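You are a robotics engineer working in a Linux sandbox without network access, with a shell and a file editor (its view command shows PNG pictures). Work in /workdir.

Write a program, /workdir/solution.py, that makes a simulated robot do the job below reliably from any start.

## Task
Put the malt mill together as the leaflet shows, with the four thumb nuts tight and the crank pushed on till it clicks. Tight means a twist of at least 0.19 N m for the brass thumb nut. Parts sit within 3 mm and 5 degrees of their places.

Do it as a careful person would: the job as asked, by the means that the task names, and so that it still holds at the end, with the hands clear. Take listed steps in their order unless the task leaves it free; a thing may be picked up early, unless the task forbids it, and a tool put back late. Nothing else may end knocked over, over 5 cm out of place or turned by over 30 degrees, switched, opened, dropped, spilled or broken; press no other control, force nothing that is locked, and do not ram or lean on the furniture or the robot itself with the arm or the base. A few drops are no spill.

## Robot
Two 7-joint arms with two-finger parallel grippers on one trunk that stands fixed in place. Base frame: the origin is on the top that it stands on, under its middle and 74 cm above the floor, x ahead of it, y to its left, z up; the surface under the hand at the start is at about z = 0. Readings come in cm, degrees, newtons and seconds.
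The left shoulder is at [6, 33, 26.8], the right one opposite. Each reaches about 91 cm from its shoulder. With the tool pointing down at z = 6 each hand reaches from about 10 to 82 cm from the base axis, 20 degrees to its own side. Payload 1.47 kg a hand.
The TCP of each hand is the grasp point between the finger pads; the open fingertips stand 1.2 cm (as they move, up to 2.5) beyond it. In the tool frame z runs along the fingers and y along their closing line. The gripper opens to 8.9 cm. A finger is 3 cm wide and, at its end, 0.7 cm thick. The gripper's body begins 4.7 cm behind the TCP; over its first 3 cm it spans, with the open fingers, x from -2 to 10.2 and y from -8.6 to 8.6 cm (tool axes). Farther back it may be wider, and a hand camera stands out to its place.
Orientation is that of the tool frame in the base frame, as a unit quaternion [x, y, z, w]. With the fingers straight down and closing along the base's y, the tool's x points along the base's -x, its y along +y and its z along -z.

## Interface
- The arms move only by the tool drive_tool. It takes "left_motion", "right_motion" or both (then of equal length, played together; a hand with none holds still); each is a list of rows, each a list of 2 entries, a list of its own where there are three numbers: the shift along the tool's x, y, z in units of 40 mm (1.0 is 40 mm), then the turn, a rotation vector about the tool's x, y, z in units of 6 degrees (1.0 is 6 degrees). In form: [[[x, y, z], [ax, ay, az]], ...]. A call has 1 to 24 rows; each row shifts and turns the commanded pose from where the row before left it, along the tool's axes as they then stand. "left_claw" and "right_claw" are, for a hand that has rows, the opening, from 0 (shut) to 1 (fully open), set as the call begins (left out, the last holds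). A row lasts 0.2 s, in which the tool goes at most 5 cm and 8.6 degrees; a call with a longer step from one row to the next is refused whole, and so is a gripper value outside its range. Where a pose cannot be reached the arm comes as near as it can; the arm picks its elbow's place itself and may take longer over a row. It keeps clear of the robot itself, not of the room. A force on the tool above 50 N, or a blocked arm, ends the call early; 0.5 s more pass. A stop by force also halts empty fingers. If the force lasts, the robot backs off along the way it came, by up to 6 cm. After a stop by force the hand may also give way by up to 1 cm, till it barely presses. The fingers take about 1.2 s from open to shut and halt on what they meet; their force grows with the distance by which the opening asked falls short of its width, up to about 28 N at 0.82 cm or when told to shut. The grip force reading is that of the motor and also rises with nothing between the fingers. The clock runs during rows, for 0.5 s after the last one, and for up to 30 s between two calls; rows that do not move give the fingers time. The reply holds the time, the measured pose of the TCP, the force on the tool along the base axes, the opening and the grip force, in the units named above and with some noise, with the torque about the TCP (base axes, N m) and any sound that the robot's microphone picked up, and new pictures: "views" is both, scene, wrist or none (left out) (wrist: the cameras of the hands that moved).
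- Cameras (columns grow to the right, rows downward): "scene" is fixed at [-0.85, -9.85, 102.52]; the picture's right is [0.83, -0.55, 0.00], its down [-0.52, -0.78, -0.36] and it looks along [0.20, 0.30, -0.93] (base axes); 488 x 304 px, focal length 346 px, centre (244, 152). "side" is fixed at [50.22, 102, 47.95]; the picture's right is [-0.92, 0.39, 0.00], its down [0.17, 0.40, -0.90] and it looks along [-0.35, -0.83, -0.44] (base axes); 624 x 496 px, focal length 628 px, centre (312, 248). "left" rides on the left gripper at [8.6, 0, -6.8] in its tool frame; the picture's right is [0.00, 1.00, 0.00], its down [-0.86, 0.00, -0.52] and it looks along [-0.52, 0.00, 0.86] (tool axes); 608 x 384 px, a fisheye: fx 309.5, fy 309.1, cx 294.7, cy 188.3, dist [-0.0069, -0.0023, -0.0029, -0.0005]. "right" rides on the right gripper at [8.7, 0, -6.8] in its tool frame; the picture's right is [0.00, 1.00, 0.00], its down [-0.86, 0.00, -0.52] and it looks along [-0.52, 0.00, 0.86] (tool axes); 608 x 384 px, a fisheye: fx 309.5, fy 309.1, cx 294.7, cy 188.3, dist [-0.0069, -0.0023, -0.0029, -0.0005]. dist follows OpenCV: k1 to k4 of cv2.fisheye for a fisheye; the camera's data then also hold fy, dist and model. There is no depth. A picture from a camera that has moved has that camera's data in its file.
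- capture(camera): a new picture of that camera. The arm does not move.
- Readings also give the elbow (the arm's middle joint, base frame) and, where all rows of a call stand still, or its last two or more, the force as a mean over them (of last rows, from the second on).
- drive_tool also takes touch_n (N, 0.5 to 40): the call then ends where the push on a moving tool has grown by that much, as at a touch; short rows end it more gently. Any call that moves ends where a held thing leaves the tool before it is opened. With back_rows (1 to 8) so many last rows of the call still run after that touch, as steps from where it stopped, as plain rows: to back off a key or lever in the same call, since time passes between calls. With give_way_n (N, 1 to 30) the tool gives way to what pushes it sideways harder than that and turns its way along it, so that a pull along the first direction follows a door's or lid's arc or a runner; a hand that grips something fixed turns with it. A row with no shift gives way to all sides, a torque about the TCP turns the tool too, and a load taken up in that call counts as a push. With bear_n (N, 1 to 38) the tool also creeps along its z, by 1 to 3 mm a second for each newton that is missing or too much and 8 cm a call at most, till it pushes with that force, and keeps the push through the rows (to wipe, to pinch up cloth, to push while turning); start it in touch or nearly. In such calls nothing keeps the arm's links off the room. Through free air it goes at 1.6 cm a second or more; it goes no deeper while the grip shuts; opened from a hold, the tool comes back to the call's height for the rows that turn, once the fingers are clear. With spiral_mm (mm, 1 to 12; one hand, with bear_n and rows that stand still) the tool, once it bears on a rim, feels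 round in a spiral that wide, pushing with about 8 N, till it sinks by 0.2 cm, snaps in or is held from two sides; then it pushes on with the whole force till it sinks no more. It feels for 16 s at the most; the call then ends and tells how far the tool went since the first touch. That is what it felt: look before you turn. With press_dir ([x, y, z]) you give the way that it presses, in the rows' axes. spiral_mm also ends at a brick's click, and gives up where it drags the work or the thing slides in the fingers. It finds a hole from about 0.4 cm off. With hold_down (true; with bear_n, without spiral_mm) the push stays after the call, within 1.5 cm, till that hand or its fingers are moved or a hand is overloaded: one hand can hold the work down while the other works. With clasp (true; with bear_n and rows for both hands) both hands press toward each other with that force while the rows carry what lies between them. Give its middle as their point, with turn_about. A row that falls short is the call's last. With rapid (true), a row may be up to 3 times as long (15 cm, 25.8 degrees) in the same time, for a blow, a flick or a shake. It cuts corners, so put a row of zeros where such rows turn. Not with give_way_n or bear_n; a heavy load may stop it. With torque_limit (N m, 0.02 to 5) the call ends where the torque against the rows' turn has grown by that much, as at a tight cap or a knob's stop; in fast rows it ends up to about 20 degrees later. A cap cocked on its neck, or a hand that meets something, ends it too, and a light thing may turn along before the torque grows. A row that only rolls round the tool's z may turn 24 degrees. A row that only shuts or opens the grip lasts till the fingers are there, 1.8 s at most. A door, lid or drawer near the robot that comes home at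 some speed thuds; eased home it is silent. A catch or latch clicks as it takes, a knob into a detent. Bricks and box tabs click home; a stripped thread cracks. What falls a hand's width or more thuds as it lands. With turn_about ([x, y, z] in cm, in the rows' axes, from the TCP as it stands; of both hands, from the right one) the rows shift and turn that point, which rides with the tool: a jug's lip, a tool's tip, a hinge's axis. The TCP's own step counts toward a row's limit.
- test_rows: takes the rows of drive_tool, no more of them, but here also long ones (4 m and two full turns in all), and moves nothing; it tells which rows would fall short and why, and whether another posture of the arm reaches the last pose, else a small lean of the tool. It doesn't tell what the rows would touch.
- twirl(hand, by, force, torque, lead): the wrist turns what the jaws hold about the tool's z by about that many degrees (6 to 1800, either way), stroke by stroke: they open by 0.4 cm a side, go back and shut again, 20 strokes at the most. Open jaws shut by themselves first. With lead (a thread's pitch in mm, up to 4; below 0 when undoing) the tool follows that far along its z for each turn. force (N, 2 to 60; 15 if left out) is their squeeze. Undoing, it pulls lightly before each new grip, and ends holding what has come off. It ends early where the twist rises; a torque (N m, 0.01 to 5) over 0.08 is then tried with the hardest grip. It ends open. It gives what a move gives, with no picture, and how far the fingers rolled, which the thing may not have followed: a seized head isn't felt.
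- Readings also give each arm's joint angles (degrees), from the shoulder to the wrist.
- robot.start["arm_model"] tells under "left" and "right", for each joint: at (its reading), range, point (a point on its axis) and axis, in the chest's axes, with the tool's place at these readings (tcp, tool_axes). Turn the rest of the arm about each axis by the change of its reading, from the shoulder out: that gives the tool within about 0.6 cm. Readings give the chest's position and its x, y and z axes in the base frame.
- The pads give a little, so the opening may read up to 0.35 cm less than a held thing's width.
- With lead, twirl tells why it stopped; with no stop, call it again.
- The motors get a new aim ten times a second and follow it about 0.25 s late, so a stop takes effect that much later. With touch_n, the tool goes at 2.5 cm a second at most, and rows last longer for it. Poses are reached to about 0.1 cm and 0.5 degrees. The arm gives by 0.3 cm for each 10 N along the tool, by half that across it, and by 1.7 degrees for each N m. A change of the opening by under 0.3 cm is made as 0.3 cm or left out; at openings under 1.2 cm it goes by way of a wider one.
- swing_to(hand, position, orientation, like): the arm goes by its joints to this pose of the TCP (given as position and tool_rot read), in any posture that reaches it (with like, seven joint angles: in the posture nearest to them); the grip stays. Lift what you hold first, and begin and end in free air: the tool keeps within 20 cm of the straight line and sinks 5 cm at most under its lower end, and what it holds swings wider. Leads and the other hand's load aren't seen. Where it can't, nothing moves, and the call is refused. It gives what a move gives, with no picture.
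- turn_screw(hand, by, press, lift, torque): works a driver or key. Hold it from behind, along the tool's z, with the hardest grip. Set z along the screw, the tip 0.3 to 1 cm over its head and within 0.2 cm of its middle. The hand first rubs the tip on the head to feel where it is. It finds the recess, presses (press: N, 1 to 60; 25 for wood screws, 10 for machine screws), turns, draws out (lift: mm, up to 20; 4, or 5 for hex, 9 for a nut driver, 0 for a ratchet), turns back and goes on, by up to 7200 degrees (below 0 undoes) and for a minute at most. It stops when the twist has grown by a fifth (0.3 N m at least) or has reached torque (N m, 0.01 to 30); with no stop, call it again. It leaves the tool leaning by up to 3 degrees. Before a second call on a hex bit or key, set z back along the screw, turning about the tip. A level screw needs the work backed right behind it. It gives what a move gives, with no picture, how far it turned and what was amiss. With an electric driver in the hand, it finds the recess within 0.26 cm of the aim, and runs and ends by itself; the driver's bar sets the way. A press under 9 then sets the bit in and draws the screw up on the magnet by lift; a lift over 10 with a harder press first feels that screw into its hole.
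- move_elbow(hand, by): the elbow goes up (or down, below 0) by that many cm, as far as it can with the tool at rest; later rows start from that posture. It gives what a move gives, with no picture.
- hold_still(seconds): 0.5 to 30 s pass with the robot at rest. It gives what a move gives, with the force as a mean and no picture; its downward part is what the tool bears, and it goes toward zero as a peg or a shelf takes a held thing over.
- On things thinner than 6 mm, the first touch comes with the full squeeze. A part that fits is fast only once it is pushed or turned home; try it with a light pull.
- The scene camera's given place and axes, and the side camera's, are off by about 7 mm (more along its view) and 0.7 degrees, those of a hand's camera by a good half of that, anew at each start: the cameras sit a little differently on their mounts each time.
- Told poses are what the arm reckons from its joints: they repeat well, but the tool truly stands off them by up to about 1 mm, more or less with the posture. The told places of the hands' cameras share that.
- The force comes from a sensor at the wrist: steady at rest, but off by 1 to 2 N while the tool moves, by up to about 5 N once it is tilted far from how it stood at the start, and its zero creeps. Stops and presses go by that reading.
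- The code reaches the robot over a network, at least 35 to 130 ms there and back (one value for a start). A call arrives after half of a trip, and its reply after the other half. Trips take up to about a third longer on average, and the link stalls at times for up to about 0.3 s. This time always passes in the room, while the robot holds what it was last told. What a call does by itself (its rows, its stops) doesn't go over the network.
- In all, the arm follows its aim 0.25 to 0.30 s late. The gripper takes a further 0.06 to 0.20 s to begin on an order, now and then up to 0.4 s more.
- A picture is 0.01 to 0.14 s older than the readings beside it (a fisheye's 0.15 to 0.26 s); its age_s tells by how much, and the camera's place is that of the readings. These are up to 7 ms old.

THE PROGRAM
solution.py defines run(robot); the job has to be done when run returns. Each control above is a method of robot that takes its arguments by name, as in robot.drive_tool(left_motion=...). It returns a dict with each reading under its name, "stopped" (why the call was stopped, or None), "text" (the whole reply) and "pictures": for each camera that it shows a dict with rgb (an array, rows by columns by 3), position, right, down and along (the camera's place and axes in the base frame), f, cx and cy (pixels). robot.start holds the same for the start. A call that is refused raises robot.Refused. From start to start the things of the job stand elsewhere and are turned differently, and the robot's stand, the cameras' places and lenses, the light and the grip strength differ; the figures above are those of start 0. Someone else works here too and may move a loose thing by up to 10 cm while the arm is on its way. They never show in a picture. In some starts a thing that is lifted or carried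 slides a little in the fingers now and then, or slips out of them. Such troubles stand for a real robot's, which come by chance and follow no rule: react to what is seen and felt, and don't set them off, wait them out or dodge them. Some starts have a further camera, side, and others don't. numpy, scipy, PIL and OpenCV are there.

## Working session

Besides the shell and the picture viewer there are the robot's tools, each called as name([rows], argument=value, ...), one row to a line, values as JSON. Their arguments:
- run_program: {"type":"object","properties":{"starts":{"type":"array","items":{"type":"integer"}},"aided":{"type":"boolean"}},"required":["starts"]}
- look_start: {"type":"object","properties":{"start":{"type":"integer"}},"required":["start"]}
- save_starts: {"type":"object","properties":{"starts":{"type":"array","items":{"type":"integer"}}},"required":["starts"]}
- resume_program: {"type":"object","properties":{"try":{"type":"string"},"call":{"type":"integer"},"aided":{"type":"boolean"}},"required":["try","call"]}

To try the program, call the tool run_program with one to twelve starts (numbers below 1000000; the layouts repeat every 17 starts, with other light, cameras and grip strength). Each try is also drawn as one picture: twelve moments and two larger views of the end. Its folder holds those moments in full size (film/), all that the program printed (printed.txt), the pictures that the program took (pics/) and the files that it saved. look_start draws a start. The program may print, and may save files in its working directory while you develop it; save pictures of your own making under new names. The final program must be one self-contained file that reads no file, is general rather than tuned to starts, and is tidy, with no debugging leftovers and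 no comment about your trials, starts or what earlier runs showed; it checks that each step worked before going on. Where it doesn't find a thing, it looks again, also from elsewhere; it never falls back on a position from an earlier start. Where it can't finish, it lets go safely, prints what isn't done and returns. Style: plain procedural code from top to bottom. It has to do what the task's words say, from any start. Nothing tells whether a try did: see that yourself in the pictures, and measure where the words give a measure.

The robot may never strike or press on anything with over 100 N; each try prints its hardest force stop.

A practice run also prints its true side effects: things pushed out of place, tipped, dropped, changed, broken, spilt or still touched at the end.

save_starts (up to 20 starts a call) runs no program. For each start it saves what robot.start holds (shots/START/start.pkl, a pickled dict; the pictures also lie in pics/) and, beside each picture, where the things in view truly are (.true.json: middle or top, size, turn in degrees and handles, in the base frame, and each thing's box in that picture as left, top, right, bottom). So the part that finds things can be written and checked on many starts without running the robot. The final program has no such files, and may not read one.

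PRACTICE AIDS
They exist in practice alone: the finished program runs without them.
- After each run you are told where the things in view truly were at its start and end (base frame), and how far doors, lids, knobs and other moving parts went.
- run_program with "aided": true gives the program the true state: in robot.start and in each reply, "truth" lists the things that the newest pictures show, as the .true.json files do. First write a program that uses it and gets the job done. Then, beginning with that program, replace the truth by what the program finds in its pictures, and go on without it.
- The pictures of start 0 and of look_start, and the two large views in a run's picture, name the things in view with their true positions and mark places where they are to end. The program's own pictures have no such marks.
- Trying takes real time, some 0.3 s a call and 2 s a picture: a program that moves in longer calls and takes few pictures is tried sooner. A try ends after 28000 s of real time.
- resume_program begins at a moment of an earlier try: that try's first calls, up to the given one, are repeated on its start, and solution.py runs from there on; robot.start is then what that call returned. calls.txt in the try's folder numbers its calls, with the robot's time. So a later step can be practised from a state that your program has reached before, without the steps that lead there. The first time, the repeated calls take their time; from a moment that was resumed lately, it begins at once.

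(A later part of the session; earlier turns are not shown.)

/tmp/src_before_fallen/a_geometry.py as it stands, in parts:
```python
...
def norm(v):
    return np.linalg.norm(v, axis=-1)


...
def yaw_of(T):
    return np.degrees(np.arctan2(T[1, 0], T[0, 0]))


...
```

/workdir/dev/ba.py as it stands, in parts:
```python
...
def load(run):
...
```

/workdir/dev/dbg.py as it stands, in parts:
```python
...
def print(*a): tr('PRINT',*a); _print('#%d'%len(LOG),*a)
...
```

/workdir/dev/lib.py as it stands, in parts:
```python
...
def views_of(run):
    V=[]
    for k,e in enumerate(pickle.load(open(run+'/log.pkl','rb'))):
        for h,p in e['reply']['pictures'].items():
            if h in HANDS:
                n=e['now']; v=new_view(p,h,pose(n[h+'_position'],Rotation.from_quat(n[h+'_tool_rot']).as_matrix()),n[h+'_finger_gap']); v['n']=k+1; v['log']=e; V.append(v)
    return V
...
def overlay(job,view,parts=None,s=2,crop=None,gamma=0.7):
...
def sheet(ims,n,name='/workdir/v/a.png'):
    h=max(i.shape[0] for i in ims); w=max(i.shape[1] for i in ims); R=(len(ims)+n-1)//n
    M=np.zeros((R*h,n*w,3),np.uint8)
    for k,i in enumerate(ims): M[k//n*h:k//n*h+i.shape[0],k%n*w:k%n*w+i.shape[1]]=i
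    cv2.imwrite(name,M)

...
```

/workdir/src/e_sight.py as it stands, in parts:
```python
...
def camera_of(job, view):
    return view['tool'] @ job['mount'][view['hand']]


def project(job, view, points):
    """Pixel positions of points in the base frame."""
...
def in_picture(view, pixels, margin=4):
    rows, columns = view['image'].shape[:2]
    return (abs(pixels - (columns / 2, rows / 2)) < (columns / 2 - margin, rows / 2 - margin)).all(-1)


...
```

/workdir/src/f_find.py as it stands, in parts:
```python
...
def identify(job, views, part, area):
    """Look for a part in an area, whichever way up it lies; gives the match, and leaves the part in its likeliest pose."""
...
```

```bash
cd /workdir; cat src/g_handle.py
```

```text
# ---------------------------------------------------------------- taking and carrying

WIDTH = {'frame': 1.6, 'block': 1.6, 'bar': 1.6, 'idler': 3.0, 'drive': 3.0, 'nut': 2.6, 'hopper': 0.3, 'crank': 2.4}
WIDTH.update({kind: way_up[3] for kind, way_up in FALLEN.items()})
OPENING, HOVER = 1.1, 7.0
FAIR_MATCH = 0.4
CRANKS = ('crank', 'overturned crank')
HALF_TURNS = [turn(2, 0), turn(2, 180)]
ALL_TURNS = [turn(2, yaw) for yaw in range(0, 360, 30)]


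def grip(kind, point, yaw, pitch=0):
    """The tool pose, in a part's frame, that has the middle of the fingertips at this point."""
    return shift(*point) @ turn(2, yaw) @ DOWN @ turn(1, pitch) @ shift(z=-fingertip(WIDTH[kind]))


def lookalikes(kind):
    """The turns after which a lying part looks the same, each with a penalty."""
    if kind in ROLLERS:
        return [(S @ turn(0, lean), abs(lean) / 2) for S in HALF_TURNS[:1 + (kind == 'idler')] for lean in (0, -14, 14)]
    turns = ALL_TURNS if kind in ('nut', 'overturned nut') else HALF_TURNS if kind in ('block', 'bar', 'hopper') else HALF_TURNS[:1]
    return [(S, 0) for S in turns]


def fingertip_height(kind, T):
    """The height of the lowest corner of the fingertips at a tool pose."""
    return carry(T, [(x, 0, fingertip(WIDTH[kind])) for x in both(1.5)])[:, 2].min()


def slanted_grips(kind):
    """The grips on a fallen part at every slant, moved along the fingertips' edge until they clear the mat."""
    name, tilt, spot, width, _ = FALLEN[kind]
    spots = np.unique([carry(tilt @ S, spot).round(3) for S in HALF_TURNS], axis=0)
    grips = []
    for point, yaw, pitch in itertools.product(spots[spots[:, 2] > spots[:, 2].max() - 1], (0, 180), range(-75, 76, 15)):
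        hold = grip(kind, point, yaw, pitch) @ shift(z=0.25)
        aside = max(0.3 - SHAPES[kind]['rest'] - fingertip_height(kind, hold), 0) / (hold[2, 0] + 1e-9)
        hold = hold @ shift(x=aside)
        if abs(aside) < 1.3 and distance_to(SHAPES[kind]['solids'], carry(hold, gripper_balls(width + OPENING)[:, :3])).min() > 0.45:
            grips.append((hold, abs(pitch) / 8))
    return grips


def grips_of(kind, upright=False):
    """The (grip, penalty) choices for a part. Small parts in tight places are taken aslant or off the middle."""
    slants = [(pitch, 0.45 + 1.4 * abs(np.sin(np.radians(pitch)))) for pitch in (0, -15, 15, -30, 30, -45, 45)]
    if kind == 'nut':
        return [(grip(kind, (0, 0, min(z, 1.0)), 0, pitch), abs(pitch) / 4) for pitch, z in slants[:1 if upright else 5]]
    if kind in ('block', 'bar'):
        return [(grip(kind, (0, y, z), 90, pitch), abs(pitch) / 3 + 3 * abs(y))
                for pitch, z in slants[:7 if kind == 'block' else 5] for y in (0, -2.5, 2.5, -4.5, 4.5)[:3 if upright else 5]]
    if kind in CRANKS:
        handle = CRANK_THROW if kind == 'crank' else -CRANK_THROW
        return [(grip(kind, (6.5, handle, -0.55), yaw, pitch), 0) for yaw, pitch in ((180, -15), (0, 25))]
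    if kind in FALLEN:
        return slanted_grips(kind)
    points, yaws = {'frame': ([(PLATE_X * side, 0, PLATE_TOP - 3.6) for side in SIDES], (90, 270)),
                    'idler': ([(0, 0, -0.9)], [0]), 'drive': ([(0, 0, -0.7)], (0, 180)),
                    'hopper': ([(0, 6.3, 8.55)], (0, 180))}[kind]
    return [(grip(kind, point, yaw), 0) for point in points for yaw in yaws]


def plan_move(job, part, grips, ways, limit=60, direct=False):
    """The best hand, grip and way to take a part and bring it to a place, or None. Grips that were tried before cost more.

    A way lists the part's poses from free air to its place. The arm swings to its beginning, or glides there if direct."""
    kind, solids = part['kind'], obstacles(job, [part])
    fingers, best, arrivals = gripper_balls(WIDTH[kind] + OPENING), {'cost': limit}, {}
    choices = [(penalty + extra, hold, part['pose'] @ S) for hold, penalty in grips for S, extra in lookalikes(kind)]
    for penalty, hold, lying in sorted(choices, key=lambda choice: choice[0]):
        approach = [lying @ hold @ shift(z=-back) for back in np.linspace(HOVER, 0, 5)]
        room = tool_room(solids, approach, fingers)
        open_ways = ways(lying, hold) if room > 0.2 and penalty < best['cost'] else []
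        for hand in HANDS if open_ways else ():
            tries = sum(hand == used and (np.array(apart(T, approach[-1])) < (1.5, 10)).all() for used, T in part['tried grips'])
            burden, parked = penalty + 10 * max(1 - room, 0) + 8 * tries, PARK[OTHER[hand]]
            posture, cost = best_posture(job, hand, [approach[0], approach[-1]], fingers, parked)
            for way in open_ways if burden + cost < best['cost'] else ():
                poses = [T @ hold for T in way]
                if direct:
                    posture, cost = best_posture(job, hand, [approach[0], approach[-1]] + poses, fingers, parked)
                    goal, effort = None, 0 if tool_room(solids, poses, fingers) > 0.2 else np.inf
                else:
                    key = (hand, np.round(poses[-1], 2).tobytes())
                    if key not in arrivals:
                        free = tool_room(solids, poses[:1], fingers) > 0.5 and tool_room(solids, poses, fingers) > 0.05
                        arrivals[key] = best_posture(job, hand, poses, fingers, parked) if free else (None, np.inf)
                    goal, effort = arrivals[key]
                if burden + cost + effort < best['cost']:
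                    best = {'cost': burden + cost + effort, 'hand': hand, 'grip': hold, 'lying': lying, 'from': posture, 'way': way, 'to': goal}
    return best if 'hand' in best else None


def level(part, T):
    """The pose in which a part rests on the mat below T."""
    return shift(*T[:2, 3], SHAPES[part['kind']]['rest']) @ turn(2, yaw_of(T))


def is_gripped(job, hand, part):
    width = WIDTH[part['kind']]
    return abs(gap_of(job, hand) - width) < min(0.45, 0.6 * width)


def lose(part):
    """Note that a part has to be looked for."""
    part.update(kind=part['name'], hand=None, lost=True)


def take(job, part, plan):
    """Bring the open fingers round a part, guided by two pictures, and grip it."""
    hand, kind, views = plan['hand'], part['kind'], []
    part['tried grips'].append((hand, plan['lying'] @ plan['grip']))
    park(job, OTHER[hand])
    set_gap(job, hand, WIDTH[kind] + OPENING)
    travel(job, hand, plan['from'])
    part['pose'] = plan['lying']
    for back in (2.5, 0):
        views.append(look(job, hand))
        refine(job, views, [(part, DROPPED if kind in FALLEN else LYING)])
        if match(job, views[-1], part)[0] < FAIR_MATCH:
            lose(part)
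            raise Stuck(f'the {kind} is not where it was')
        T = part['pose'] @ plan['grip']
        if (back and not can_reach(job, hand, T)) or not glide(job, hand, T @ shift(z=-back), step=0.5, touch_n=6):
            raise Stuck(f'the fingers cannot get round the {kind}')
    set_gap(job, hand, 0)
    if not is_gripped(job, hand, part):
        lose(part)
        raise Stuck(f'the {kind} is not between the fingers')
    part.update({'hand': hand, 'in hand': inv(plan['grip']), 'taken from': plan['from']})


def bring(job, part, T, **options):
    """Glide a held part to a pose; tells whether it got there."""
    arrived = glide(job, part['hand'], T @ inv(part['in hand']), **options)
    if not is_gripped(job, part['hand'], part):
        raise Stuck(f"the {part['kind']} has slipped out of the fingers")
    return arrived


def held_pose(job, part):
    return tool(job, part['hand']) @ part['in hand']


def lift_and_carry(job, part, posture):
    bring(job, part, tool(job, part['hand']) @ shift(z=-HOVER) @ part['in hand'])
    travel(job, part['hand'], posture)


def let_go(job, part):
    """Open the fingers and draw them back."""
    hand = part['hand']
    part.update(pose=held_pose(job, part), hand=None)
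    set_gap(job, hand, WIDTH[part['kind']] + OPENING)
    glide(job, hand, tool(job, hand) @ shift(z=-HOVER))


def set_down(job, part, T):
    """Lower a held part to where it is to lie, and let go."""
    bring(job, part, T, step=0.4, touch_n=15)
    let_go(job, part)
    part['pose'] = T


# ---------------------------------------------------------------- making room

def footprint(kind):
    """Points on the outline of a part, seen from above."""
    edges = SHAPES[kind]['edges']
    corners = np.concatenate([edges[:, :2] + edges[:, 6:] * d for d in ((1, 0), (0, 1))])
    corners = corners[ConvexHull(corners).vertices]
    return np.concatenate([np.linspace(a, b, int(norm(b - a)) + 2) for a, b in zip(corners, np.roll(corners, 1, 0))]) @ np.eye(2, 3)


def is_tall(kind):
    return bool(SHAPES[kind]['edges'][:, 2].max() + SHAPES[kind]['rest'] > 5)


def spacing(kind, poses, other_kind, other_pose):
    """The gap, seen from above, between a part at each of the poses and another part."""
    sides = ConvexHull(footprint(other_kind)[:, :2]).equations
    relative = inv(other_pose) @ poses
    points = np.concatenate([footprint(kind) * share for share in (1, 0.7, 0.4, 0.1)])
    seen = np.einsum('nij,pj->npi', relative[:, :2, :3], points) + relative[:, None, :2, 3]
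    return (seen @ sides[:, :2].T + sides[:, 2]).max(-1).min(-1)


def places(xs, ys, yaws, z=0.0):
    return np.array([shift(x, y, z) @ turn(2, yaw) for x in xs for y in ys for yaw in yaws])


def lying_parts(job, but):
    return [part for part in job['parts'] if part is not but and not (part.get('hand') or part.get('on') or part.get('lost'))]


def free_places(job, part, kind, ease, shun=None):
    """New places on the mat, nearest first, for a part that lies as this kind. ease scales the room that is left round it."""
    here = part['pose']
    poses = places(np.arange(16, 47, 1.5), np.arange(-34, job['mat end'] - 3, 1.5), yaw_of(here) + np.arange(0, 360, 45), SHAPES[kind]['rest'])
    centres, yaws = poses[:, :2, 3], np.degrees(np.arctan2(poses[:, 1, 0], poses[:, 0, 0]))

    def change_from(T):
        return norm(centres - T[:2, 3]) + abs(wrap(yaws - yaw_of(T))) / 15 * (kind != 'nut')

    good = (norm(centres - SHOULDER['left'][:2]) > 23) & (norm(centres - SHOULDER['right'][:2]) > 27)
    good &= np.any([(norm(centres - shoulder[:2]) < 64) & (norm(here[:3, 3] - shoulder) < 82) for shoulder in SHOULDER.values()], 0)
    good &= (poses[:, 1, :3] @ footprint(kind).T).max(1) + centres[:, 1] < job['mat end'] + (2 if kind == 'hopper' else -3)
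    others = [(other['kind'], other['pose'], other is shun) for other in lying_parts(job, part)] + [('frame', job['work place'], False)]
    others += [('hopper', job['work place'] @ shift(15, -SEAT_Y), False)] * is_tall(kind)
    for other_kind, T, shunned in others:
        need = 6 if is_tall(kind) or is_tall(other_kind) else 3.5
        good[good] = spacing(kind, poses[good], other_kind, T) > need * (ease + 0.6 * shunned)
    for T in part['tried places'] + [here] * (kind == part['kind']):
        good &= change_from(T) > 5
    chosen = []
    while good.any() and len(chosen) < 8:
        chosen.append(poses[good][(change_from(here) + norm(centres - here[:2, 3]))[good].argmin()])
        good &= change_from(chosen[-1]) > 5
    return chosen


def low_way(job, part, lying, goal):
    """The lowest level way on which a part can be carried to a place, turning on its second half."""
    solids, balls = obstacles(job, [part]), SHAPES[part['kind']]['balls']
    change = untwist(goal @ inv(part['pose']))[5]
    for rise in (1.2, 3, 5):
        way = [pose(lying[:3, 3] + (goal - part['pose'])[:3, 3] * min(2 * share, 1) + (0, 0, rise), rot(2, change * max(1.5 * share - 0.5, 0)) @ lying[:3, :3])
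               for share in np.linspace(0, 1, 13)]
        if tool_room(solids, way, balls) > 0.6:
            return [way + [shift(z=-rise) @ way[-1]]]
    return []


def plan_relocation(job, part, goals, limit=60):
    """A plan to set a part down at one of the goals, carried low if it can be."""
    grips = grips_of(part['kind'])
    for goal in goals:
        plan = plan_move(job, part, grips, lambda lying, _: low_way(job, part, lying, goal), limit, direct=True)
        if not plan and part['kind'] != 'frame':
            plan = plan_move(job, part, grips, lambda lying, _: [[shift(z=z) @ goal @ inv(part['pose']) @ lying for z in (6, 0)]], limit)
        if plan:
            return plan
    return None


def plan_turning(job, part):
    """A plan to lay a fallen part down one step nearer to upright, or None."""
    kind = part['kind']
    name, tilt, _, _, following = FALLEN[kind]
    turns = [(FALLEN[following][1] if following in FALLEN else np.eye(4)) @ S @ inv(tilt) for S in HALF_TURNS[:1 + (name != 'nut')]]
    goals = [T @ change for T in free_places(job, part, following, 1.5) or free_places(job, part, following, 1) for change in turns]

    def ways(_, hold):
        falls = [max(0.2 - fingertip_height(kind, goal @ hold), 0) for goal in goals]
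        return [[shift(z=fall + z) @ goal for z in (5, 0)] for goal, fall in zip(goals, falls) if fall < 1.3 and (goal @ hold)[2, 2] < -0.2]

    return plan_move(job, part, grips_of(kind), ways, 90)


def relocate(job, part, plan):
    """Carry out a plan that ends on the mat, and see how the part lies there."""
    turned = abs(plan['way'][-1][2, 2] - plan['lying'][2, 2]) > 0.2
    take(job, part, plan)
    if plan['to'] is not None:
        lift_and_carry(job, part, plan['to'])
    for T in plan['way'][:-1]:
        if not bring(job, part, T):
            raise Stuck(f"the {part['kind']} was stopped on its way")
    set_down(job, part, plan['way'][-1])
    if not turned:
        view = look(job, plan['hand'])
        refine(job, [view], [(part, LYING)], blurs=(6, 4, 3, 1.8, 1.1))
    if turned or match(job, view, part)[0] < FAIR_MATCH:
        lose(part)
        seek(job)


def can_take(job, part):
    return bool(plan_move(job, part, grips_of(part['kind']), lambda lying, _: [[lying]], 45, direct=True))


def hemmed_in(job, T):
    """The loose parts that the mill would stand on, or that could not be taken beside it, if it were built at T."""
    mill = np.concatenate([SHAPES['frame']['solids'], [box(both(7.3), both(6.2), (PLATE_TOP, STUD_TOP)), box((-9, SHAFT_END), both(2.1), both(0.5, AXIS_Z))]])
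    later = dict(job, room=np.concatenate([job['room'], moved(T, mill)]), parts=[part for part in job['parts'] if part['kind'] in FIXTURES])
    gaps = [(part, spacing('frame', T[None], part['kind'], part['pose'])[0]) for part in lying_parts(job, job['frame'])
            if part['kind'] not in FIXTURES + ROLLERS]
    return [part for part, gap in gaps if gap < 1.2 or (gap < 9 and not can_take(later, part))]


def choose_work_place(job):
    """Where the mill is easy to build: in reach of both arms, with room for the tools and the fewest parts in the way."""
    frame, column = job['frame'], SHOULDER['left'][:2]
    poses = np.concatenate([places(np.arange(24, 36), np.arange(8, 27), range(-90, -41, 6)), [frame['pose']]])
    yaws = np.degrees(np.arctan2(poses[:, 1, 0], poses[:, 0, 0]))
    off = np.c_[poses[:, :2, 3] - (29, 15), wrap(yaws + 60) / 5]
    cost = norm(off) + 5 * np.maximum(abs(off) - (6, 12, 7), 0).sum(1)
    cost[-1] -= 10
    for x, y, room in [(x, y, 20.5) for x in both(PLATE_X) for y in both(STUD_Y)] + [(0, -23, 16)]:
        cost += 12 * np.maximum(room - norm((poses @ (x, y, 0, 1))[:, :2] - column), 0)
    for part in lying_parts(job, frame):
        gap = spacing('frame', poses, part['kind'], part['pose'])
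        if part['kind'] == 'leaflet':
            cost += 20 * np.maximum(8 - distance_to(solids_of(part), (poses @ (22, 6, 16, 1))[:, :3])[:, 0], 0)
        cost += 30 * np.maximum(2.5 - gap, 0) if part['kind'] in FIXTURES + ROLLERS else 6 * (gap < 1.2) + np.clip(4.5 - gap, 0, 3)
    stuck = [part for part in lying_parts(job, frame) if part['kind'] not in FIXTURES and not can_take(job, part)]
    rated = []
    while len(rated) < 30 and cost.min() < min(rated, default=[np.inf])[0]:
        k = cost.argmin()
        rated.append((cost[k] + sum(8 + 50 * any(part is other for other in stuck) for part in hemmed_in(job, poses[k])), k))
        cost[norm(off - off[k]) < 1.6] = np.inf
    return poses[min(rated)[1]]


def clear_away(job, part, shun=None, depth=2):
    """Move a part to a free place or, if it cannot be taken, first one of its neighbours."""
    for ease in (1, 0.4):
        plan = plan_relocation(job, part, free_places(job, part, part['kind'], ease, shun))
        if plan:
            part['tried places'].append(part['pose'])
            return relocate(job, part, plan)
    movable = [other for other in lying_parts(job, part) if other['kind'] not in FIXTURES + ROLLERS + ('frame',) and other is not shun]
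    gaps = [spacing(part['kind'], part['pose'][None], other['kind'], other['pose'])[0] - 4 * is_tall(other['kind']) for other in movable]
    if not depth or min(gaps, default=9) > 3:
        raise Stuck(f"the {part['kind']} cannot be taken where it lies")
    clear_away(job, movable[np.argmin(gaps)], part, depth - 1)


def plan_fitting(job, name, ways):
    """A part of this name and a plan to bring it along one of the ways; first it is set upright or freed if need be."""
    for _ in range(8):
        loose = sorted([part for part in lying_parts(job, None) if part['name'] == name], key=lambda part: part['kind'] in FALLEN)
        if not loose:
            raise Stuck(f'no {name} is in sight')
        ready = [part for part in loose if part['kind'] in (name, *CRANKS)]
        plans = [(part, plan_move(job, part, grips_of(part['kind'], upright=True), lambda *_: ways, 80)) for part in ready]
        if any(plan for _, plan in plans):
            return min([choice for choice in plans if choice[1]], key=lambda choice: choice[1]['cost'])
        turning = not ready and plan_turning(job, loose[0])
        if turning:
            relocate(job, loose[0], turning)
        else:
            clear_away(job, loose[0])
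    raise Stuck(f'no {name} can be brought to the mill')


def set_up_frame(job):
    """Stand the frame on the work place, with its label towards the robot."""
    frame = job['frame']
    goal = job['work place'] = choose_work_place(job)
    for _ in range(8):
        in_the_way = hemmed_in(job, goal)
        if in_the_way:
            clear_away(job, in_the_way[0])
        elif (np.array(apart(frame['pose'], goal)) < (1, 4)).all():
            return
        else:
            plan = plan_relocation(job, frame, [goal], 99)
            if not plan:
                raise Stuck('the frame cannot be moved')
            relocate(job, frame, plan)
    raise Stuck('the work place cannot be cleared')
```

```bash
cd /workdir; cat src/h_build.py; cat dev/dbg.py; cat dev/mk.sh dev/tr.sh dev/ed.py
```

```text
# ---------------------------------------------------------------- building the mill

UPWARD, OUTWARD = np.array([0, 0, 1.0]), np.array([1.0, 0, 0])
SLIPS = combinations(np.arange(-1.5, 1.51, 0.15), [0], np.arange(-0.6, 1.1, 0.2), [0], np.arange(-21, 22, 3), [0])
TIGHTENING_TORQUE, STROKE, NUT_OPEN = 0.25, 258, 3.6

# For each kind: the way back from its seat, how far back it is lined up, how far back it may be let go, and the touch force.
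FITTING = {'block': (UPWARD, 6.6, 0, 8), 'idler': (UPWARD, 5, 0, 8), 'drive': (UPWARD, 5, 0, 8), 'bar': (UPWARD, 4.4, 1.4, 8),
           'nut': (UPWARD, 2.3, 0.1, 4), 'hopper': (UPWARD, 2.4, 0, 4), 'crank': (OUTWARD, 2.8, 0.2, 4)}


def sight_frame(job, view):
    """Correct the frame's pose by a picture."""
    frame = job['frame']
    before = frame['pose'] = level(frame, frame['pose'])
    refine(job, [view], [(frame, LYING)], blurs=(5, 3, 1.8, 1.1, 0.8))
    if match(job, view, frame)[0] < FAIR_MATCH:
        frame.update(pose=before, lost=True)
        raise Stuck('the frame is not where it was')


def line_up(job, part, place):
    """Bring a held part to a pose in the mill's frame, by pictures that show both."""
    wobble = 3 if part['name'] in ('hopper', 'crank') else 0.4
    for _ in range(5):
        view = look(job, part['hand'])
        if search(job, view, part, (0.3, 0.04, 0.1, wobble, 3, 0.4), SLIPS) < FAIR_MATCH:
            raise Stuck(f"the {part['kind']} is not clearly seen between the fingers")
        sight_frame(job, view)
        goal = job['frame']['pose'] @ place
        distance, angle = apart(held_pose(job, part), goal)
        if not bring(job, part, goal, step=0.5, touch_n=6):
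            raise Stuck(f"the {part['kind']} cannot be lined up")
        if distance < 0.2 and angle < 1.5:
            return


def insert(job, kind, seats):
    """Take a part and slide it to one of the seats, which are alike; gives the part, still held, and the seat."""
    frame, (back, start, end, force) = job['frame'], FITTING[kind]
    ways = [[frame['pose'] @ shift(*back * distance) @ seat for distance in (start + 3, end)] for seat in seats]
    part, plan = plan_fitting(job, kind, ways)
    seat = next(seat for seat, way in zip(seats, ways) if way is plan['way'])
    take(job, part, plan)
    lift_and_carry(job, part, plan['to'])
    hand = plan['hand']

    def slide_home():
        glide(job, hand, frame['pose'] @ shift(*back * (end - 0.3)) @ seat @ inv(part['in hand']), step=0.4, touch_n=force)
        return back @ (inv(frame['pose']) @ held_pose(job, part) - seat)[:3, 3] < end + 0.4 or not is_gripped(job, hand, part)

    def feel_round():
        ahead = -back @ (inv(tool(job, hand)) @ frame['pose'])[:3, :3].T
        drive(job, hand, [np.zeros(6)], bear_n=force + 1, spiral_mm=4, press_dir=ahead.tolist())
        return back @ (inv(frame['pose']) @ held_pose(job, part) - seat)[:3, 3] < end + 0.4 or slide_home()

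    for _ in range(3):
        line_up(job, part, shift(*back * start) @ seat)
        if slide_home() or feel_round():
            return part, seat
        bring(job, part, frame['pose'] @ shift(*back * (start + 1)) @ seat)
    raise Stuck(f'the {kind} does not go onto its seat')


def mount_part(job, kind, seats):
    """Put a part on the mill and see that it stays there."""
    part, seat = insert(job, kind, seats)
    hand = part['hand']
    let_go(job, part)
    for again in (False, True):
        part['pose'] = job['frame']['pose'] @ seat
        views = pictures_of(job, hand, [(part['pose'][:3, 3], range(0, 360, 45))], (24, 30)) if again else [look(job, hand)]
        refine(job, views, [(part, (0.1, 0.1, 0.2, 1, 1, 1))])
        if views and match(job, views[0], part)[0] > 0.3:
            part.update({'on': job['frame'], 'seat': seat, 'fitted by': hand})
            return
    lose(part)
    raise Stuck(f'the {kind} is not seen on its seat')


def mounted(job, kind, spot):
    return next(part for part in job['parts'] if part['kind'] == kind and part.get('on') and norm(part['seat'][:2, 3] - spot) < 0.1)


def press_bar(job, spot):
    """Press a bar down beside its pin with the shut fingers, until it is felt to lie on its block."""
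    bar = mounted(job, 'bar', spot)
    hand = bar['fitted by']
    park(job, OTHER[hand])
    set_gap(job, hand, 0)
    for y in (2.4, -2.4, 2.4):
        touches = [pose_of(bar) @ shift(0, y, 1.6 + fingertip(0)) @ turn(2, yaw) @ DOWN for yaw in (90, 270)]
        go_to_any(job, hand, [(shift(z=5) @ T, 0) for T in touches])
        T = min(touches, key=lambda T: apart(tool(job, hand), T)[1])
        glide(job, hand, shift(z=-0.4) @ T, step=0.4, touch_n=6)
        height = tool(job, hand)[2, 3] - T[2, 3]
        glide(job, hand, shift(z=5) @ T)
        if abs(height) < 0.25:
            return
    raise Stuck('a bar does not lie on its block')


def roll(job, hand, angle, gap, sink, **options):
    """Set the fingers, move a little along the tool's z and roll about it."""
    count = int(abs(angle) / 23.5) + 1
    rows = [np.zeros(6), np.eye(6)[2] * sink] + [np.eye(6)[5] * angle / count] * count
    return drive(job, hand, rows, **{hand + '_claw': gap / FULL_GAP}, **options)


def wind_back(job, hand, sink=0.0):
    """With open fingers, roll the wrist back so far that it has room for a whole stroke."""
    roll(job, hand, -140 - joints(job, hand)[6] * JOINT_SIGN[hand][6], NUT_OPEN, sink)


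def tighten(job, spot):
    """Spin a nut down its stud, then twist it tight."""
    nut = mounted(job, 'nut', spot)
    hand, height = nut['fitted by'], BAR_TOP + 0.85 + fingertip(WIDTH['nut'])

    def round_nut(rise):
        return shift(*carry(job['frame']['pose'], (*spot, height + rise))) @ turn(2, yaw_of(tool(job, hand)) + 180) @ DOWN

    park(job, OTHER[hand])
    go_to_any(job, hand, [(round_nut(5) @ S, 0) for S in ALL_TURNS])
    wind_back(job, hand)
    sight_frame(job, look(job, hand))
    if not glide(job, hand, round_nut(0), step=0.5, touch_n=6):
        raise Stuck('the fingers cannot get round a nut')
    for _ in range(12):
        stopped = roll(job, hand, STROKE, 0, 0.13, torque_limit=0.07)['stopped']
        if not is_gripped(job, hand, nut):
            raise Stuck('a nut is not between the fingers')
        wind_back(job, hand, -0.13)
        glide(job, hand, round_nut(0))
        if stopped:
            break
    reply = call(job, 'twirl', hand=hand, by=720, lead=1, torque=TIGHTENING_TORQUE)
    glide(job, hand, round_nut(HOVER))
    if 'torque asked for' not in (reply['stopped'] or ''):
        raise Stuck('a nut has not come tight')
    nut['seat'] = shift(*spot, BAR_TOP)


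def mount_crank(job):
    """Push the crank onto the drive shaft until it clicks, and try it with a light pull."""
    crank, seat = insert(job, 'crank', [shift(9.4, -SEAT_Y, AXIS_Z)])
    hand, outward = crank['hand'], job['frame']['pose'][:3, 0]

    def slide(distance, **options):
        count = int(abs(distance) / 0.2) + 1
        return drive(job, hand, [np.r_[outward @ tool(job, hand)[:3, :3] * distance / count, 0, 0, 0]] * count, **options)

    rest = force_on(job, hand) @ outward
    for _ in range(16):
        reply = slide(-0.15)
        if 'snap' in reply['text'] or force_on(job, hand) @ outward - rest > 35:
            break
    slide(0.04 * (force_on(job, hand) @ outward - rest))
    fast = slide(1.5, touch_n=8)['stopped']
    if 'snap' not in reply['text'] or not fast:
        slide(3.5)
        raise Stuck('the crank has not clicked home')
    slide(-0.4)
    let_go(job, crank)
    crank.update(on=job['frame'], seat=seat @ turn(0, -90 if crank['kind'] == 'crank' else 90))


# ---------------------------------------------------------------- the whole job

def free_hands(job):
    """Lay back whatever a hand still holds, and bring the hands into free air."""
    for hand in HANDS:
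        part = held_by(job, hand)
        if part:
            set_gap(job, hand, 0)
            if not is_gripped(job, hand, part):
                part['pose'] = level(part, held_pose(job, part))
                lose(part)
            elif part is job['frame']:
                set_down(job, part, level(part, held_pose(job, part)))
            else:
                travel(job, hand, part['taken from'])
                set_down(job, part, part['pose'])
        if tool_room(obstacles(job), [tool(job, hand)], tool_balls(job, hand)) < 2:
            set_gap(job, hand, gap_of(job, hand) + OPENING)
            glide(job, hand, tool(job, hand) @ shift(z=-HOVER))


def persist(job, step, *arguments):
    """Do a step, putting things right after each mishap; tells whether it was done."""
    for attempt in range(6):
        try:
            if attempt:
                free_hands(job)
            if attempt and step is not survey:
                seek(job)
            step(job, *arguments)
            return True
        except (Stuck, job['robot'].Refused) as mishap:
            print('Mishap:', mishap)
    return False


def plan_of_work():
    """The leaflet's steps in their order: what each achieves, its function and its arguments."""
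    studs = [(x * PLATE_X, y * STUD_Y) for x, y in ((-1, -1), (1, 1), (1, -1), (-1, 1))]
    steps = [('parts found', survey), ('frame set up', set_up_frame)]
    steps += [('bearing block', mount_part, 'block', [shift(x, 0, PLATE_TOP) @ S for S in HALF_TURNS]) for x in both(PLATE_X)]
    steps += [('idler roller', mount_part, 'idler', [shift(0, SEAT_Y, AXIS_Z) @ S for S in HALF_TURNS]),
              ('drive roller', mount_part, 'drive', [shift(0, -SEAT_Y, AXIS_Z) @ turn(0, 52)])]
    for x in both(PLATE_X):
        steps += [('bearing bar', mount_part, 'bar', [shift(x, 0, BLOCK_TOP) @ S for S in HALF_TURNS]),
                  ('bar pressed down', press_bar, (x, 0))]
    steps += [('thumb nut', mount_part, 'nut', [shift(*stud, THREAD_TOP) @ S for S in ALL_TURNS]) for stud in studs]
    steps += [('nut tightened', tighten, stud) for stud in studs]
    return steps + [('hopper', mount_part, 'hopper', [shift(z=BAR_TOP) @ S for S in HALF_TURNS]), ('crank', mount_crank)]


def withdraw(job):
    free_hands(job)
    for hand in HANDS:
        park(job, hand)


def run(robot):
    kinds = ['frame', 'leaflet', 'hopper', 'drive', 'idler', 'cradle', 'crank'] + ['block', 'bar'] * 2 + ['nut'] * 4
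    parts = [{'name': kind, 'kind': kind, 'pose': shift(28, 15), 'lost': True, 'tried grips': [], 'tried places': []} for kind in kinds]
    job = {'robot': robot, 'now': robot.start, 'room': np.concatenate([ROOM, UNSEEN]), 'parts': parts, 'frame': parts[0]}
    steps = plan_of_work()
    while steps and persist(job, *steps[0][1:]):
        steps.pop(0)
    try:
        withdraw(job)
    except (Stuck, robot.Refused) as mishap:
        print('Mishap:', mishap)
    print('Not done: ' + ', '.join(step[0] for step in steps) if steps else 'The mill is put together.')


import pickle, time, sys, traceback, copy
np.set_printoptions(precision=2, suppress=True, linewidth=200)
LOG=[]; JOB={}; TRACE=[]
def tr(*a):
    n=JOB['job']['now'].get('t',0) if JOB else 0
    TRACE.append('%4d %5.0f '%(len(LOG),n)+' '.join(('%.2f'%x if isinstance(x,(float,np.floating)) else str(x)) for x in a))
    if len(TRACE)%20==0: open('trace.txt','w').write('\n'.join(TRACE)+'\n')
def who(k=2): return sys._getframe(k).f_code.co_name
_call=call
def call(job, control, **a):
    t0=time.time(); JOB['job']=job
    try: r=_call(job, control, **a)
    except job['robot'].Refused as e:
        tr('REFUSED',control,str(e)[:80],'from',np.round(joints(job,a.get('hand','left'))),'to',np.round(a.get('like',0)),np.round(a.get('position',0))); raise
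    LOG.append(dict(control=control,args=a,reply=r,now=job['now'],real=time.time()-t0,job=copy.deepcopy({k:v for k,v in job.items() if k not in ('robot','now')})))
    h=a.get('hand') or ('left' if 'left_motion' in a else 'right')
    if r.get('stopped'): tr('  STOP',r['stopped'][:110],'F',r[h+'_contact_force'],'T',r[h+'_ft_torque'])
    for l in r['text'].split('\n'):
        if l.strip() and not l.startswith(('left_','right_','t:','chest','taken','left joints','right joints','stopped')) and control not in('capture','test_rows'): tr('  text:',l[:300])
    if control=='test_rows' and 'fall short' in r['text']: tr('  test:',r['text'][:200])
    return r
def wrapped(name,after):
    f=globals()[name]
    def g(*a,**k):
        t0=time.process_time(); c=who(); r=f(*a,**k); after(c,time.process_time()-t0,r,*a,**k); return r
    globals()[name]=g
wrapped('match',lambda c,t,r,job,view,part,**k: c in('search','belief','<listcomp>','label_side') or tr('  match',c,part['kind'],r[0],r[1],*(['off',untwist(inv(job['frame']['pose'])@part['pose'])] if c=='mount_part' else [part['pose'][:3,3],'%.1f'%yaw_of(part['pose'])])))
wrapped('search',lambda c,t,r,job,view,part,*a: tr('  search',part['kind'],r,untwist(part['in hand']@JOB['grip']) if part.get('hand') else part['pose'][:3,3]))
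wrapped('belief',lambda c,t,r,job,views,part: c=='survey' and tr('  belief',part['kind'],r))
wrapped('label_side',lambda c,t,r,*a: tr('  label',r))
wrapped('find',lambda c,t,r,job,views,kind,*a: tr('  find',c,kind,*[('LOST' if p.get('lost') else p['pose'][:2,3]) for p in job['parts'] if p['kind']==kind and not p.get('on')]))
wrapped('choose_work_place',lambda c,t,r,job: tr('  work place',r[:2,3],'%.0f'%yaw_of(r),'%.1fs'%t))
def _plan(c,t,r,job,part,*a,**k):
    if c!='can_take': tr('  plan',c,part['kind'],part['pose'][:2,3],r and (r['hand'],round(r['cost']),'pitch %.0f'%np.degrees(np.arccos(-r['grip'][2,2].clip(-1,1))),r['way'][-1][:2,3].round(1)),'%.1fs'%t)
wrapped('plan_move',_plan)
def _took(c,t,r,job,part,plan): JOB['grip']=plan['grip']; tr('  took',part['kind'],plan['hand'],gap_of(job,plan['hand']),job['now'][plan['hand']+'_grip_force'])
wrapped('take',_took)
def _ins(c,t,r,job,*a):
    p,seat=r; h=p['hand']; tr('  inserted',untwist(inv(seat)@inv(job['frame']['pose'])@held_pose(job,p)),'F',job['frame']['pose'][:3,:3].T@force_on(job,h),'T',job['now'][h+'_ft_torque'])
wrapped('insert',_ins)
wrapped('roll',lambda c,t,r,job,hand,angle,*a,**k: angle>0 and tr('  roll',angle,'F',r[hand+'_contact_force'],'T',r[hand+'_ft_torque'],'q7',joints(job,hand)[6],'z',tool(job,hand)[2,3],'gap',gap_of(job,hand)))
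wrapped('find_path',lambda c,t,r,job,hand,goal,m: (t>1 or m<3) and tr('  path',hand,m,r and len(r),'%.1fs'%t))
wrapped('identify',lambda c,t,r,job,views,part,area: tr('  identify',len(views),part['kind'],r,part['pose'][:3,3],'%.0f'%yaw_of(part['pose']),'%.1fs'%t))
wrapped('glide',lambda c,t,r,job,hand,goal,**k: c=='press_bar' and k and tr('  pressed z',tool(job,hand)[2,3]-goal[2,3]-0.4))
_persist=persist
def persist(job,step,*a):
    JOB['job']=job; tr('STEP',step.__name__,a[0] if a else ''); JOB.setdefault('steps',[]).append(len(LOG))
    r=_persist(job,step,*a)
    if step is survey: tr('  mount',*[untwist(inv(MOUNT)@job['mount'][h]) for h in HANDS],'mat end',job.get('mat end'))
    return r
_print=print
def print(*a): tr('PRINT',*a); _print('#%d'%len(LOG),*a)
_run=run
def run(robot):
    try: _run(robot)
    except Exception: _print(traceback.format_exc()[-1500:]); tr(traceback.format_exc())
    finally:
        open('trace.txt','w').write('\n'.join(TRACE)+'\n'); pickle.dump(LOG,open('log.pkl','wb'))
#!/bin/bash
# mk.sh extra.py... -> solution.py = src/*.py + extras
cd /workdir; cat src/*.py "$@" > solution.py; python3 -c "import ast;ast.parse(open('solution.py').read())"
# tr.sh run from to [grep -v pattern]
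awk -v a=$2 -v b=$3 '$1>=a && $1<=b' /workdir/runs/$1/trace.txt | sed 's/stopped in row \([0-9]*\) (\([a-z]*\) hand): the force on the tool changed by as much as was asked.*F /touch r\1 F /; s/  */ /g' | grep -v "${4:-xxxx}" | cut -c1-210
def sub(path, old, new, count=1):
    s=open(path).read(); assert old in s, (path, old); open(path,'w').write(s.replace(old,new,count))
def cut(path, a, b, new):
    s=open(path).read(); i=s.index(a); j=s.index(b,i) if b else len(s); open(path,'w').write(s[:i]+new+s[j:])
A,B,C,D,S,F,G,H=['/workdir/src/'+n+'.py' for n in 'a_geometry b_parts c_arm d_motion e_sight f_find g_handle h_build'.split()]
```

```bash
cd /workdir; cat dev/lib.py; cat dev/n3.py; cat dev/p6.py
```

```text
import glob,pickle,sys,time,json
for f in sorted(glob.glob('/workdir/src/*.py')): exec(compile(open(f).read(),f,'exec'))
np.set_printoptions(precision=3,suppress=True,linewidth=170)
def views_of(run):
    V=[]
    for k,e in enumerate(pickle.load(open(run+'/log.pkl','rb'))):
        for h,p in e['reply']['pictures'].items():
            if h in HANDS:
                n=e['now']; v=new_view(p,h,pose(n[h+'_position'],Rotation.from_quat(n[h+'_tool_rot']).as_matrix()),n[h+'_finger_gap']); v['n']=k+1; v['log']=e; V.append(v)
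    return V
def truth_parts(things):
    out=[]
    for t in things:
        T=shift(*t['centre'][:2])@turn(2,t['yaw']); n=t['name']
        if 'frame' in n: out.append(dict(kind='frame',pose=T))
        elif 'bearing block' in n: out.append(dict(kind='block',pose=T))
        elif 'bearing bar' in n: out.append(dict(kind='bar',pose=T))
        elif 'thumb nut' in n: out.append(dict(kind='nut',pose=T))
        elif 'hopper' in n: out.append(dict(kind='hopper',pose=T))
        elif 'cradle' in n: out.append(dict(kind='cradle',pose=T))
        elif 'idler' in n: out.append(dict(kind='idler',pose=T@turn(2,90)@shift(z=2.2)))
        elif 'drive roller' in n: out.append(dict(kind='drive',pose=T@turn(2,90)@shift(-1.2,0,2.2)))
        elif 'crank' in n: out.append(dict(kind='crank',pose=T@shift(-3.7,4.6,1.2)@turn(2,-90)))
        elif 'leaflet' in n: out.append(dict(kind='leaflet',pose=T@turn(2,90)@shift(-9.65)))
    return out
def truth_of(s): return truth_parts(pickle.load(open('/workdir/dev/truth.pkl','rb'))[s%17])
def survey_run(s): return glob.glob(f'/workdir/runs/0[01][09]_start{s}')[0]
def overlay(job,view,parts=None,s=2,crop=None,gamma=0.7):
    im=cv2.resize(view['picture']['rgb'][...,::-1],None,fx=s,fy=s,interpolation=cv2.INTER_CUBIC); im=(255*(im/255.)**gamma).astype(np.uint8)
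    S=screens(job,view); al=[]
    for part in parts or [p for p in job['parts'] if not p.get('on') and p.get('hand') in (None,view['hand'])]:
        _,px,n=outline(job,view,part,S)
        if len(px)<2: continue
        o,c=edges_near(view,px,n,3); q=(c*np.exp(-0.5*o**2)).max(1); al.append(px)
        for p,g in zip(px,q): cv2.circle(im,tuple(np.round(((p+0.5)*s-0.5)*16).astype(int)),14,(0,255,0) if g>0.4 else (0,0,255),-1,cv2.LINE_AA,4)
    if crop and al:
        al=np.concatenate(al); a=((al.min(0)-crop)*s).clip(0).astype(int); b=((al.max(0)+crop)*s).astype(int); im=im[a[1]:b[1],a[0]:b[0]]
    return im[::-1,::-1].copy()
def sheet(ims,n,name='/workdir/v/a.png'):
    h=max(i.shape[0] for i in ims); w=max(i.shape[1] for i in ims); R=(len(ims)+n-1)//n
    M=np.zeros((R*h,n*w,3),np.uint8)
    for k,i in enumerate(ims): M[k//n*h:k//n*h+i.shape[0],k%n*w:k%n*w+i.shape[1]]=i
    cv2.imwrite(name,M)

def topview(job,title='',k=4.6):
    im=np.full((int(80*k),int(112*k),3),235,np.uint8); P=lambda p: np.round(np.c_[(74-p[:,1])*k,(70-p[:,0])*k]).astype(np.int32)
    col=dict(frame=(0,120,200),nut=(0,170,220),block=(0,90,160),bar=(0,0,0),crank=(0,0,220),hopper=(120,120,120),cradle=(100,160,200),leaflet=(200,100,0),idler=(150,80,80),drive=(200,0,150))
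    for c,r in (((6,33),6.5),((6,-33),6.5),((0,0),4.8)): cv2.circle(im,tuple(map(int,P(np.array([c]))[0])),int(r*k),(90,90,90),-1)
    if 'mat end' in job: cv2.polylines(im,[P(np.array([[-10,job['mat end']],[70,job['mat end']]]))],False,(0,150,0),1)
    for p in job['parts']:
        T=held_pose(job,p) if p.get('hand') else pose_of(p)
        for q in P(carry(T,SHAPES[p['kind']]['edges'][:,:3])): cv2.circle(im,tuple(map(int,q)),1,col[p['kind']],-1)
        if p['kind']=='frame': cv2.polylines(im,[P(carry(T,[(0,0,0),(20,0,0)]))],False,(0,0,255),1)
    for h in HANDS:
        if 'now' in job: cv2.polylines(im,[P(forward(h,joints(job,h))[0])],False,(0,160,0),2)
    cv2.putText(im,title,(5,18),0,0.6,(0,0,0),2); cv2.rectangle(im,(0,0),im.shape[1::-1],(0,0,0),1); return im
exec(open('/workdir/dev/lib.py').read())
ims=[]
for run,ns,at in (('111',(354,358,361,375,399),[(17.3,-13.5,0.8)]*3+[(17.3,-13.5,0.8),(16,0.5,0.8)]),('102',range(360,420),[(4.1,17.8,1.2)]*99)):
    V=views_of('/workdir/runs/018_start'+run); L=pickle.load(open('/workdir/runs/018_start'+run+'/log.pkl','rb'))
    for n,P in zip(ns,at):
        v=min(V,key=lambda v:abs(v['n']-n)); job=L[v['n']]['job']
        if run=='102' and v['n']!=n: continue
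        c=project(job,v,np.array(P)); s=4
        if not in_picture(v,c,40): continue
        im=cv2.resize(v['picture']['rgb'][...,::-1],None,fx=s,fy=s,interpolation=cv2.INTER_CUBIC); a=((c-38)*s).astype(int); ims.append(im[a[1]:a[1]+76*s,a[0]:a[0]+76*s][::-1,::-1].copy()); print(run,v['n'],v['hand'],norm(camera_of(job,v)[:3,3]-P).round())
sheet(ims[:12],4)
# offline: whole sequence with a kinematic stand-in (no vision, no contact)
import glob,sys,os,pickle,time
src=''.join(open(f).read() for f in sorted(glob.glob('/workdir/src/*.py')))+open('/workdir/dev/dbg.py').read()
exec(compile(src,'all','exec'))
L=open('/workdir/dev/lib.py').read(); exec(L[L.index('def truth_parts'):L.index('def survey_run')])
MATEND=[62,62,67,62,62,62,67,67,67,57,57,62,62,62,67,56.5,62]
def stack():
    f=sys._getframe(); o=[]
    while f: o.append(f.f_code.co_name); f=f.f_back
    return o
inside=lambda n: n in stack()
class Fake:
    class Refused(Exception): pass
    def __init__(s,start):
        st=pickle.load(open(f'/workdir/shots/{start}/start.pkl','rb')); s.q={h:np.array(st[h+'_joint angles']) for h in HANDS}; s.gap={h:8.88 for h in HANDS}; s.t=0; s.start=s.state(); s.low=99
    def state(s,**k):
        r=dict(stopped=None,text='',pictures={},t=s.t)
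        for h in HANDS:
            T=tool_at(h,s.q[h]); r.update({h+'_position':T[:3,3],h+'_tool_rot':Rotation.from_matrix(T[:3,:3]).as_quat(),h+'_joint angles':s.q[h],h+'_finger_gap':s.gap[h],h+'_contact_force':[0,0,0],h+'_ft_torque':[0,0,0],h+'_grip_force':0})
        r.update(k); return r
    def swing_to(s,hand,position,orientation,like):
        s.t+=1+abs(s.q[hand]-like).max()/50; s.q[hand]=np.array(like); return s.state()
    def test_rows(s,**a): return dict(text='')
    def twirl(s,**a): s.t+=25; s.gap[a['hand']]=3.6; return s.state(stopped='torque asked for')
    def drive_tool(s,**a):
        h='left' if 'left_motion' in a else 'right'; job=JOB['job']; T=tool_at(h,s.q[h]); s.t+=0.6
        if h+'_claw' in a:
            g=a[h+'_claw']*FULL_GAP; s.t+=0.5
            if g==0:
                near=[p for p in job['parts'] if p['kind'] in WIDTH and (p.get('hand')==h or (not p.get('hand') and distance_to(solids_of(p),carry(T,[(0,0,1.6)])).min()<0.25))]
                near.sort(key=lambda p:(p.get('hand')!=h,p['kind']!='nut',p['kind'] in('frame','cradle')))
                g=WIDTH[near[0]['kind']] if near else 0
            s.gap[h]=g
        for d,r in a[h+'_motion']:
            v=np.r_[np.array(d)*4,np.array(r)*6]; s.t+=max(0.2,norm(v[:3])/2.5*('touch_n' in a))
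            if not v.any(): continue
            if 'touch_n' in a and inside('press_bar'): v=v*5/5.4
            T=T@twist(v); P=follow(h,s.q[h],T)
            if P is None: tr('  FAKE cannot follow',s.q[h],stack()[4:9]); return s.state(text='out of reach')
            s.q[h]=P[-1]
            room=arm_room(job,h,P[-1:],tool_balls(job,h))[0]
            if room<0.5: tr('  FAKE arm room',room,stack()[4:9])
        if inside('slide'): return s.state(text='heard: snap',stopped='touch' if 'touch_n' in a else None)
        if a.get('torque_limit'): return s.state(stopped='torque')
        return s.state()
look=lambda job,hand: {'hand':hand}
refine=lambda *a,**k: None
match=lambda *a,**k: (0.8,100)
search=lambda *a,**k: 0.8
def survey(job):
    T=truth_of(S)
    for p in job['parts']:
        q=next(q for q in T if q['kind']==p['kind']); T.remove(q) if False else T.pop([id(x) for x in T].index(id(q))); p.update(pose=q['pose'],lost=False)
    job['mount']={h:MOUNT for h in HANDS}; job['mat end']=MATEND[S%17]; job['room']=np.array([*ROOM,box((-99,99),(job['mat end']+3,199),(0,10.5))])
_pp=print
def print(*a):
    if a[0]=='Mishap:' and 'first' not in JOB:
        JOB['first']=1; pickle.dump({k:v for k,v in JOB['job'].items() if k!='robot'},open('first.pkl','wb'))
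    _pp(*a)
for S in map(int,sys.argv[1:]):
    os.makedirs(f'/workdir/fake/{S}',exist_ok=True); os.chdir(f'/workdir/fake/{S}'); LOG.clear(); TRACE.clear(); JOB.clear(); t=time.time(); os.path.exists('first.pkl') and os.remove('first.pkl')
    R=Fake(S); run(R); os.remove('log.pkl'); pickle.dump({k:v for k,v in JOB['job'].items() if k!='robot'},open('last.pkl','wb'))
    _print('layout',S,'sim %.0f real %.0f'%(R.t,time.time()-t),'takes',sum('took' in l for l in TRACE),'fake',sum('FAKE' in l for l in TRACE),'frame',JOB['job']['frame']['pose'][:2,3],round(yaw_of(JOB['job']['frame']['pose'])),flush=True)
```

```bash
cd /workdir; cat > dev/i1.py <<'EOF'
exec(open('/workdir/dev/lib.py').read())
ims=[]
for run,ns,at in (('111',(355,358,361,375,400),[(17.3,-13.5,0.8)]*4+[(16,0.5,0.8)]),('102',range(360,420),[(4.1,17.8,1.2)]*99),('103',range(440,480),[(29.9,38.1,1)]*99)):
    V=views_of('/workdir/runs/018_start'+run); L=pickle.load(open('/workdir/runs/018_start'+run+'/log.pkl','rb'))
    for n,P in zip(ns,at):
        v=min(V,key=lambda v:abs(v['n']-n)); job=L[v['n']-1]['job']
        if run!='111' and v['n']!=n: continue
        c=project(job,v,np.array(P))
        if not in_picture(v,c,20): continue
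        for p in job['parts']: p.setdefault('name',p['kind'])
        nuts=[p for p in job['parts'] if p['kind']=='nut' and not p.get('on')]
        part=next((p for p in nuts if p.get('lost')),None) or min(nuts,key=lambda p:norm(p['pose'][:2,3]-P[:2]))
        part.update(lost=True,hand=None)
        t=time.time(); s=identify(job,[v],part,np.array(P[:2])+np.array([[-16],[16]]))
        print(run,v['n'],v['hand'],'dist %.0f'%norm(camera_of(job,v)[:3,3]-P),'%.2f'%s,part['kind'],part['pose'][:3,3],'%.0f'%yaw_of(part['pose']),'%.1fs'%(time.time()-t),flush=True)
        part['lost']=False
        ims.append(overlay(job,v,[part],s=4,crop=15)[:300,:300])
sheet(ims[:20],5)
EOF
python3 dev/i1.py; dev/mk.sh dev/dbg.py
```

```text
111 355 left dist 34 0.75 nut [ 17.125 -13.535   0.078] -0 0.8s
111 358 left dist 18 0.76 overturned nut [ 17.176 -13.441   1.732] -0 0.6s
111 361 left dist 15 0.71 overturned nut [ 17.134 -13.38    1.616] 2 0.7s
111 375 left dist 15 0.70 overturned nut [ 17.153 -13.408   1.603] 1 0.7s
111 400 left dist 14 0.71 overturned nut [15.77   0.485  1.734] 2 0.9s
102 362 right dist 34 0.55 nut on its rim [ 4.767 18.247  1.203] -142 0.3s
102 364 right dist 34 0.55 nut on its rim [ 4.888 18.32   1.266] -141 0.3s
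102 366 right dist 35 0.71 nut on its rim [ 4.876 18.213  1.2  ] -150 0.3s
102 370 left dist 35 0.63 nut on its rim [ 4.806 18.264  1.216] -145 0.4s
102 374 left dist 41 0.72 nut on its rim [ 4.655 18.252  1.193] -141 0.4s
102 376 left dist 44 0.81 tipped nut [ 2.961 17.978  0.618] -10 0.4s
102 379 left dist 53 0.77 nut on its rim [-10.282  10.346   1.275] 143 0.4s
102 382 right dist 49 0.70 nut on its rim [ 3.738 16.715  1.279] 37 0.4s
102 385 left dist 46 0.78 nut on its rim [ 4.694 18.233  1.184] -143 0.4s
102 389 left dist 51 0.75 nut on its rim [ 3.174 16.831  1.252] 40 0.4s
102 398 left dist 51 0.53 tipped nut [-12.294  15.932   0.6  ] -89 0.4s
102 402 right dist 57 0.68 nut on its rim [ 4.82  18.24   1.418] -150 0.4s
102 406 left dist 56 0.76 nut on its rim [ 2.759 16.737  1.23 ] 39 0.4s
102 411 left dist 37 0.60 nut on its rim [ 4.877 18.126  1.324] -148 0.4s
102 414 left dist 35 0.00 nut [ 5.705 -7.728 -0.092] 150 0.1s
103 440 left dist 43 0.89 tipped nut [38.    32.823  0.491] 61 0.4s
103 444 left dist 44 0.83 nut on its rim [39.609 28.535  1.28 ] 168 0.4s
103 446 left dist 43 0.85 tipped nut [37.865 32.762  0.465] 61 0.4s
103 450 left dist 44 0.63 nut on its rim [37.75  28.006  1.232] -8 0.4s
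103 452 left dist 43 0.88 tipped nut [37.778 32.762  0.46 ] 61 0.4s
103 462 left dist 34 0.86 nut [29.867 38.072  0.128] -0 0.4s
103 465 left dist 19 0.81 nut [29.773 38.095  0.095] 1 0.4s
103 468 left dist 15 0.82 nut [29.797 38.12   0.045] -0 0.4s
103 475 left dist 42 0.90 nut on its rim [21.115 29.473  1.146] 120 0.3s
103 477 left dist 40 0.90 tipped nut [21.455 33.233  0.696] -140 0.4s
```

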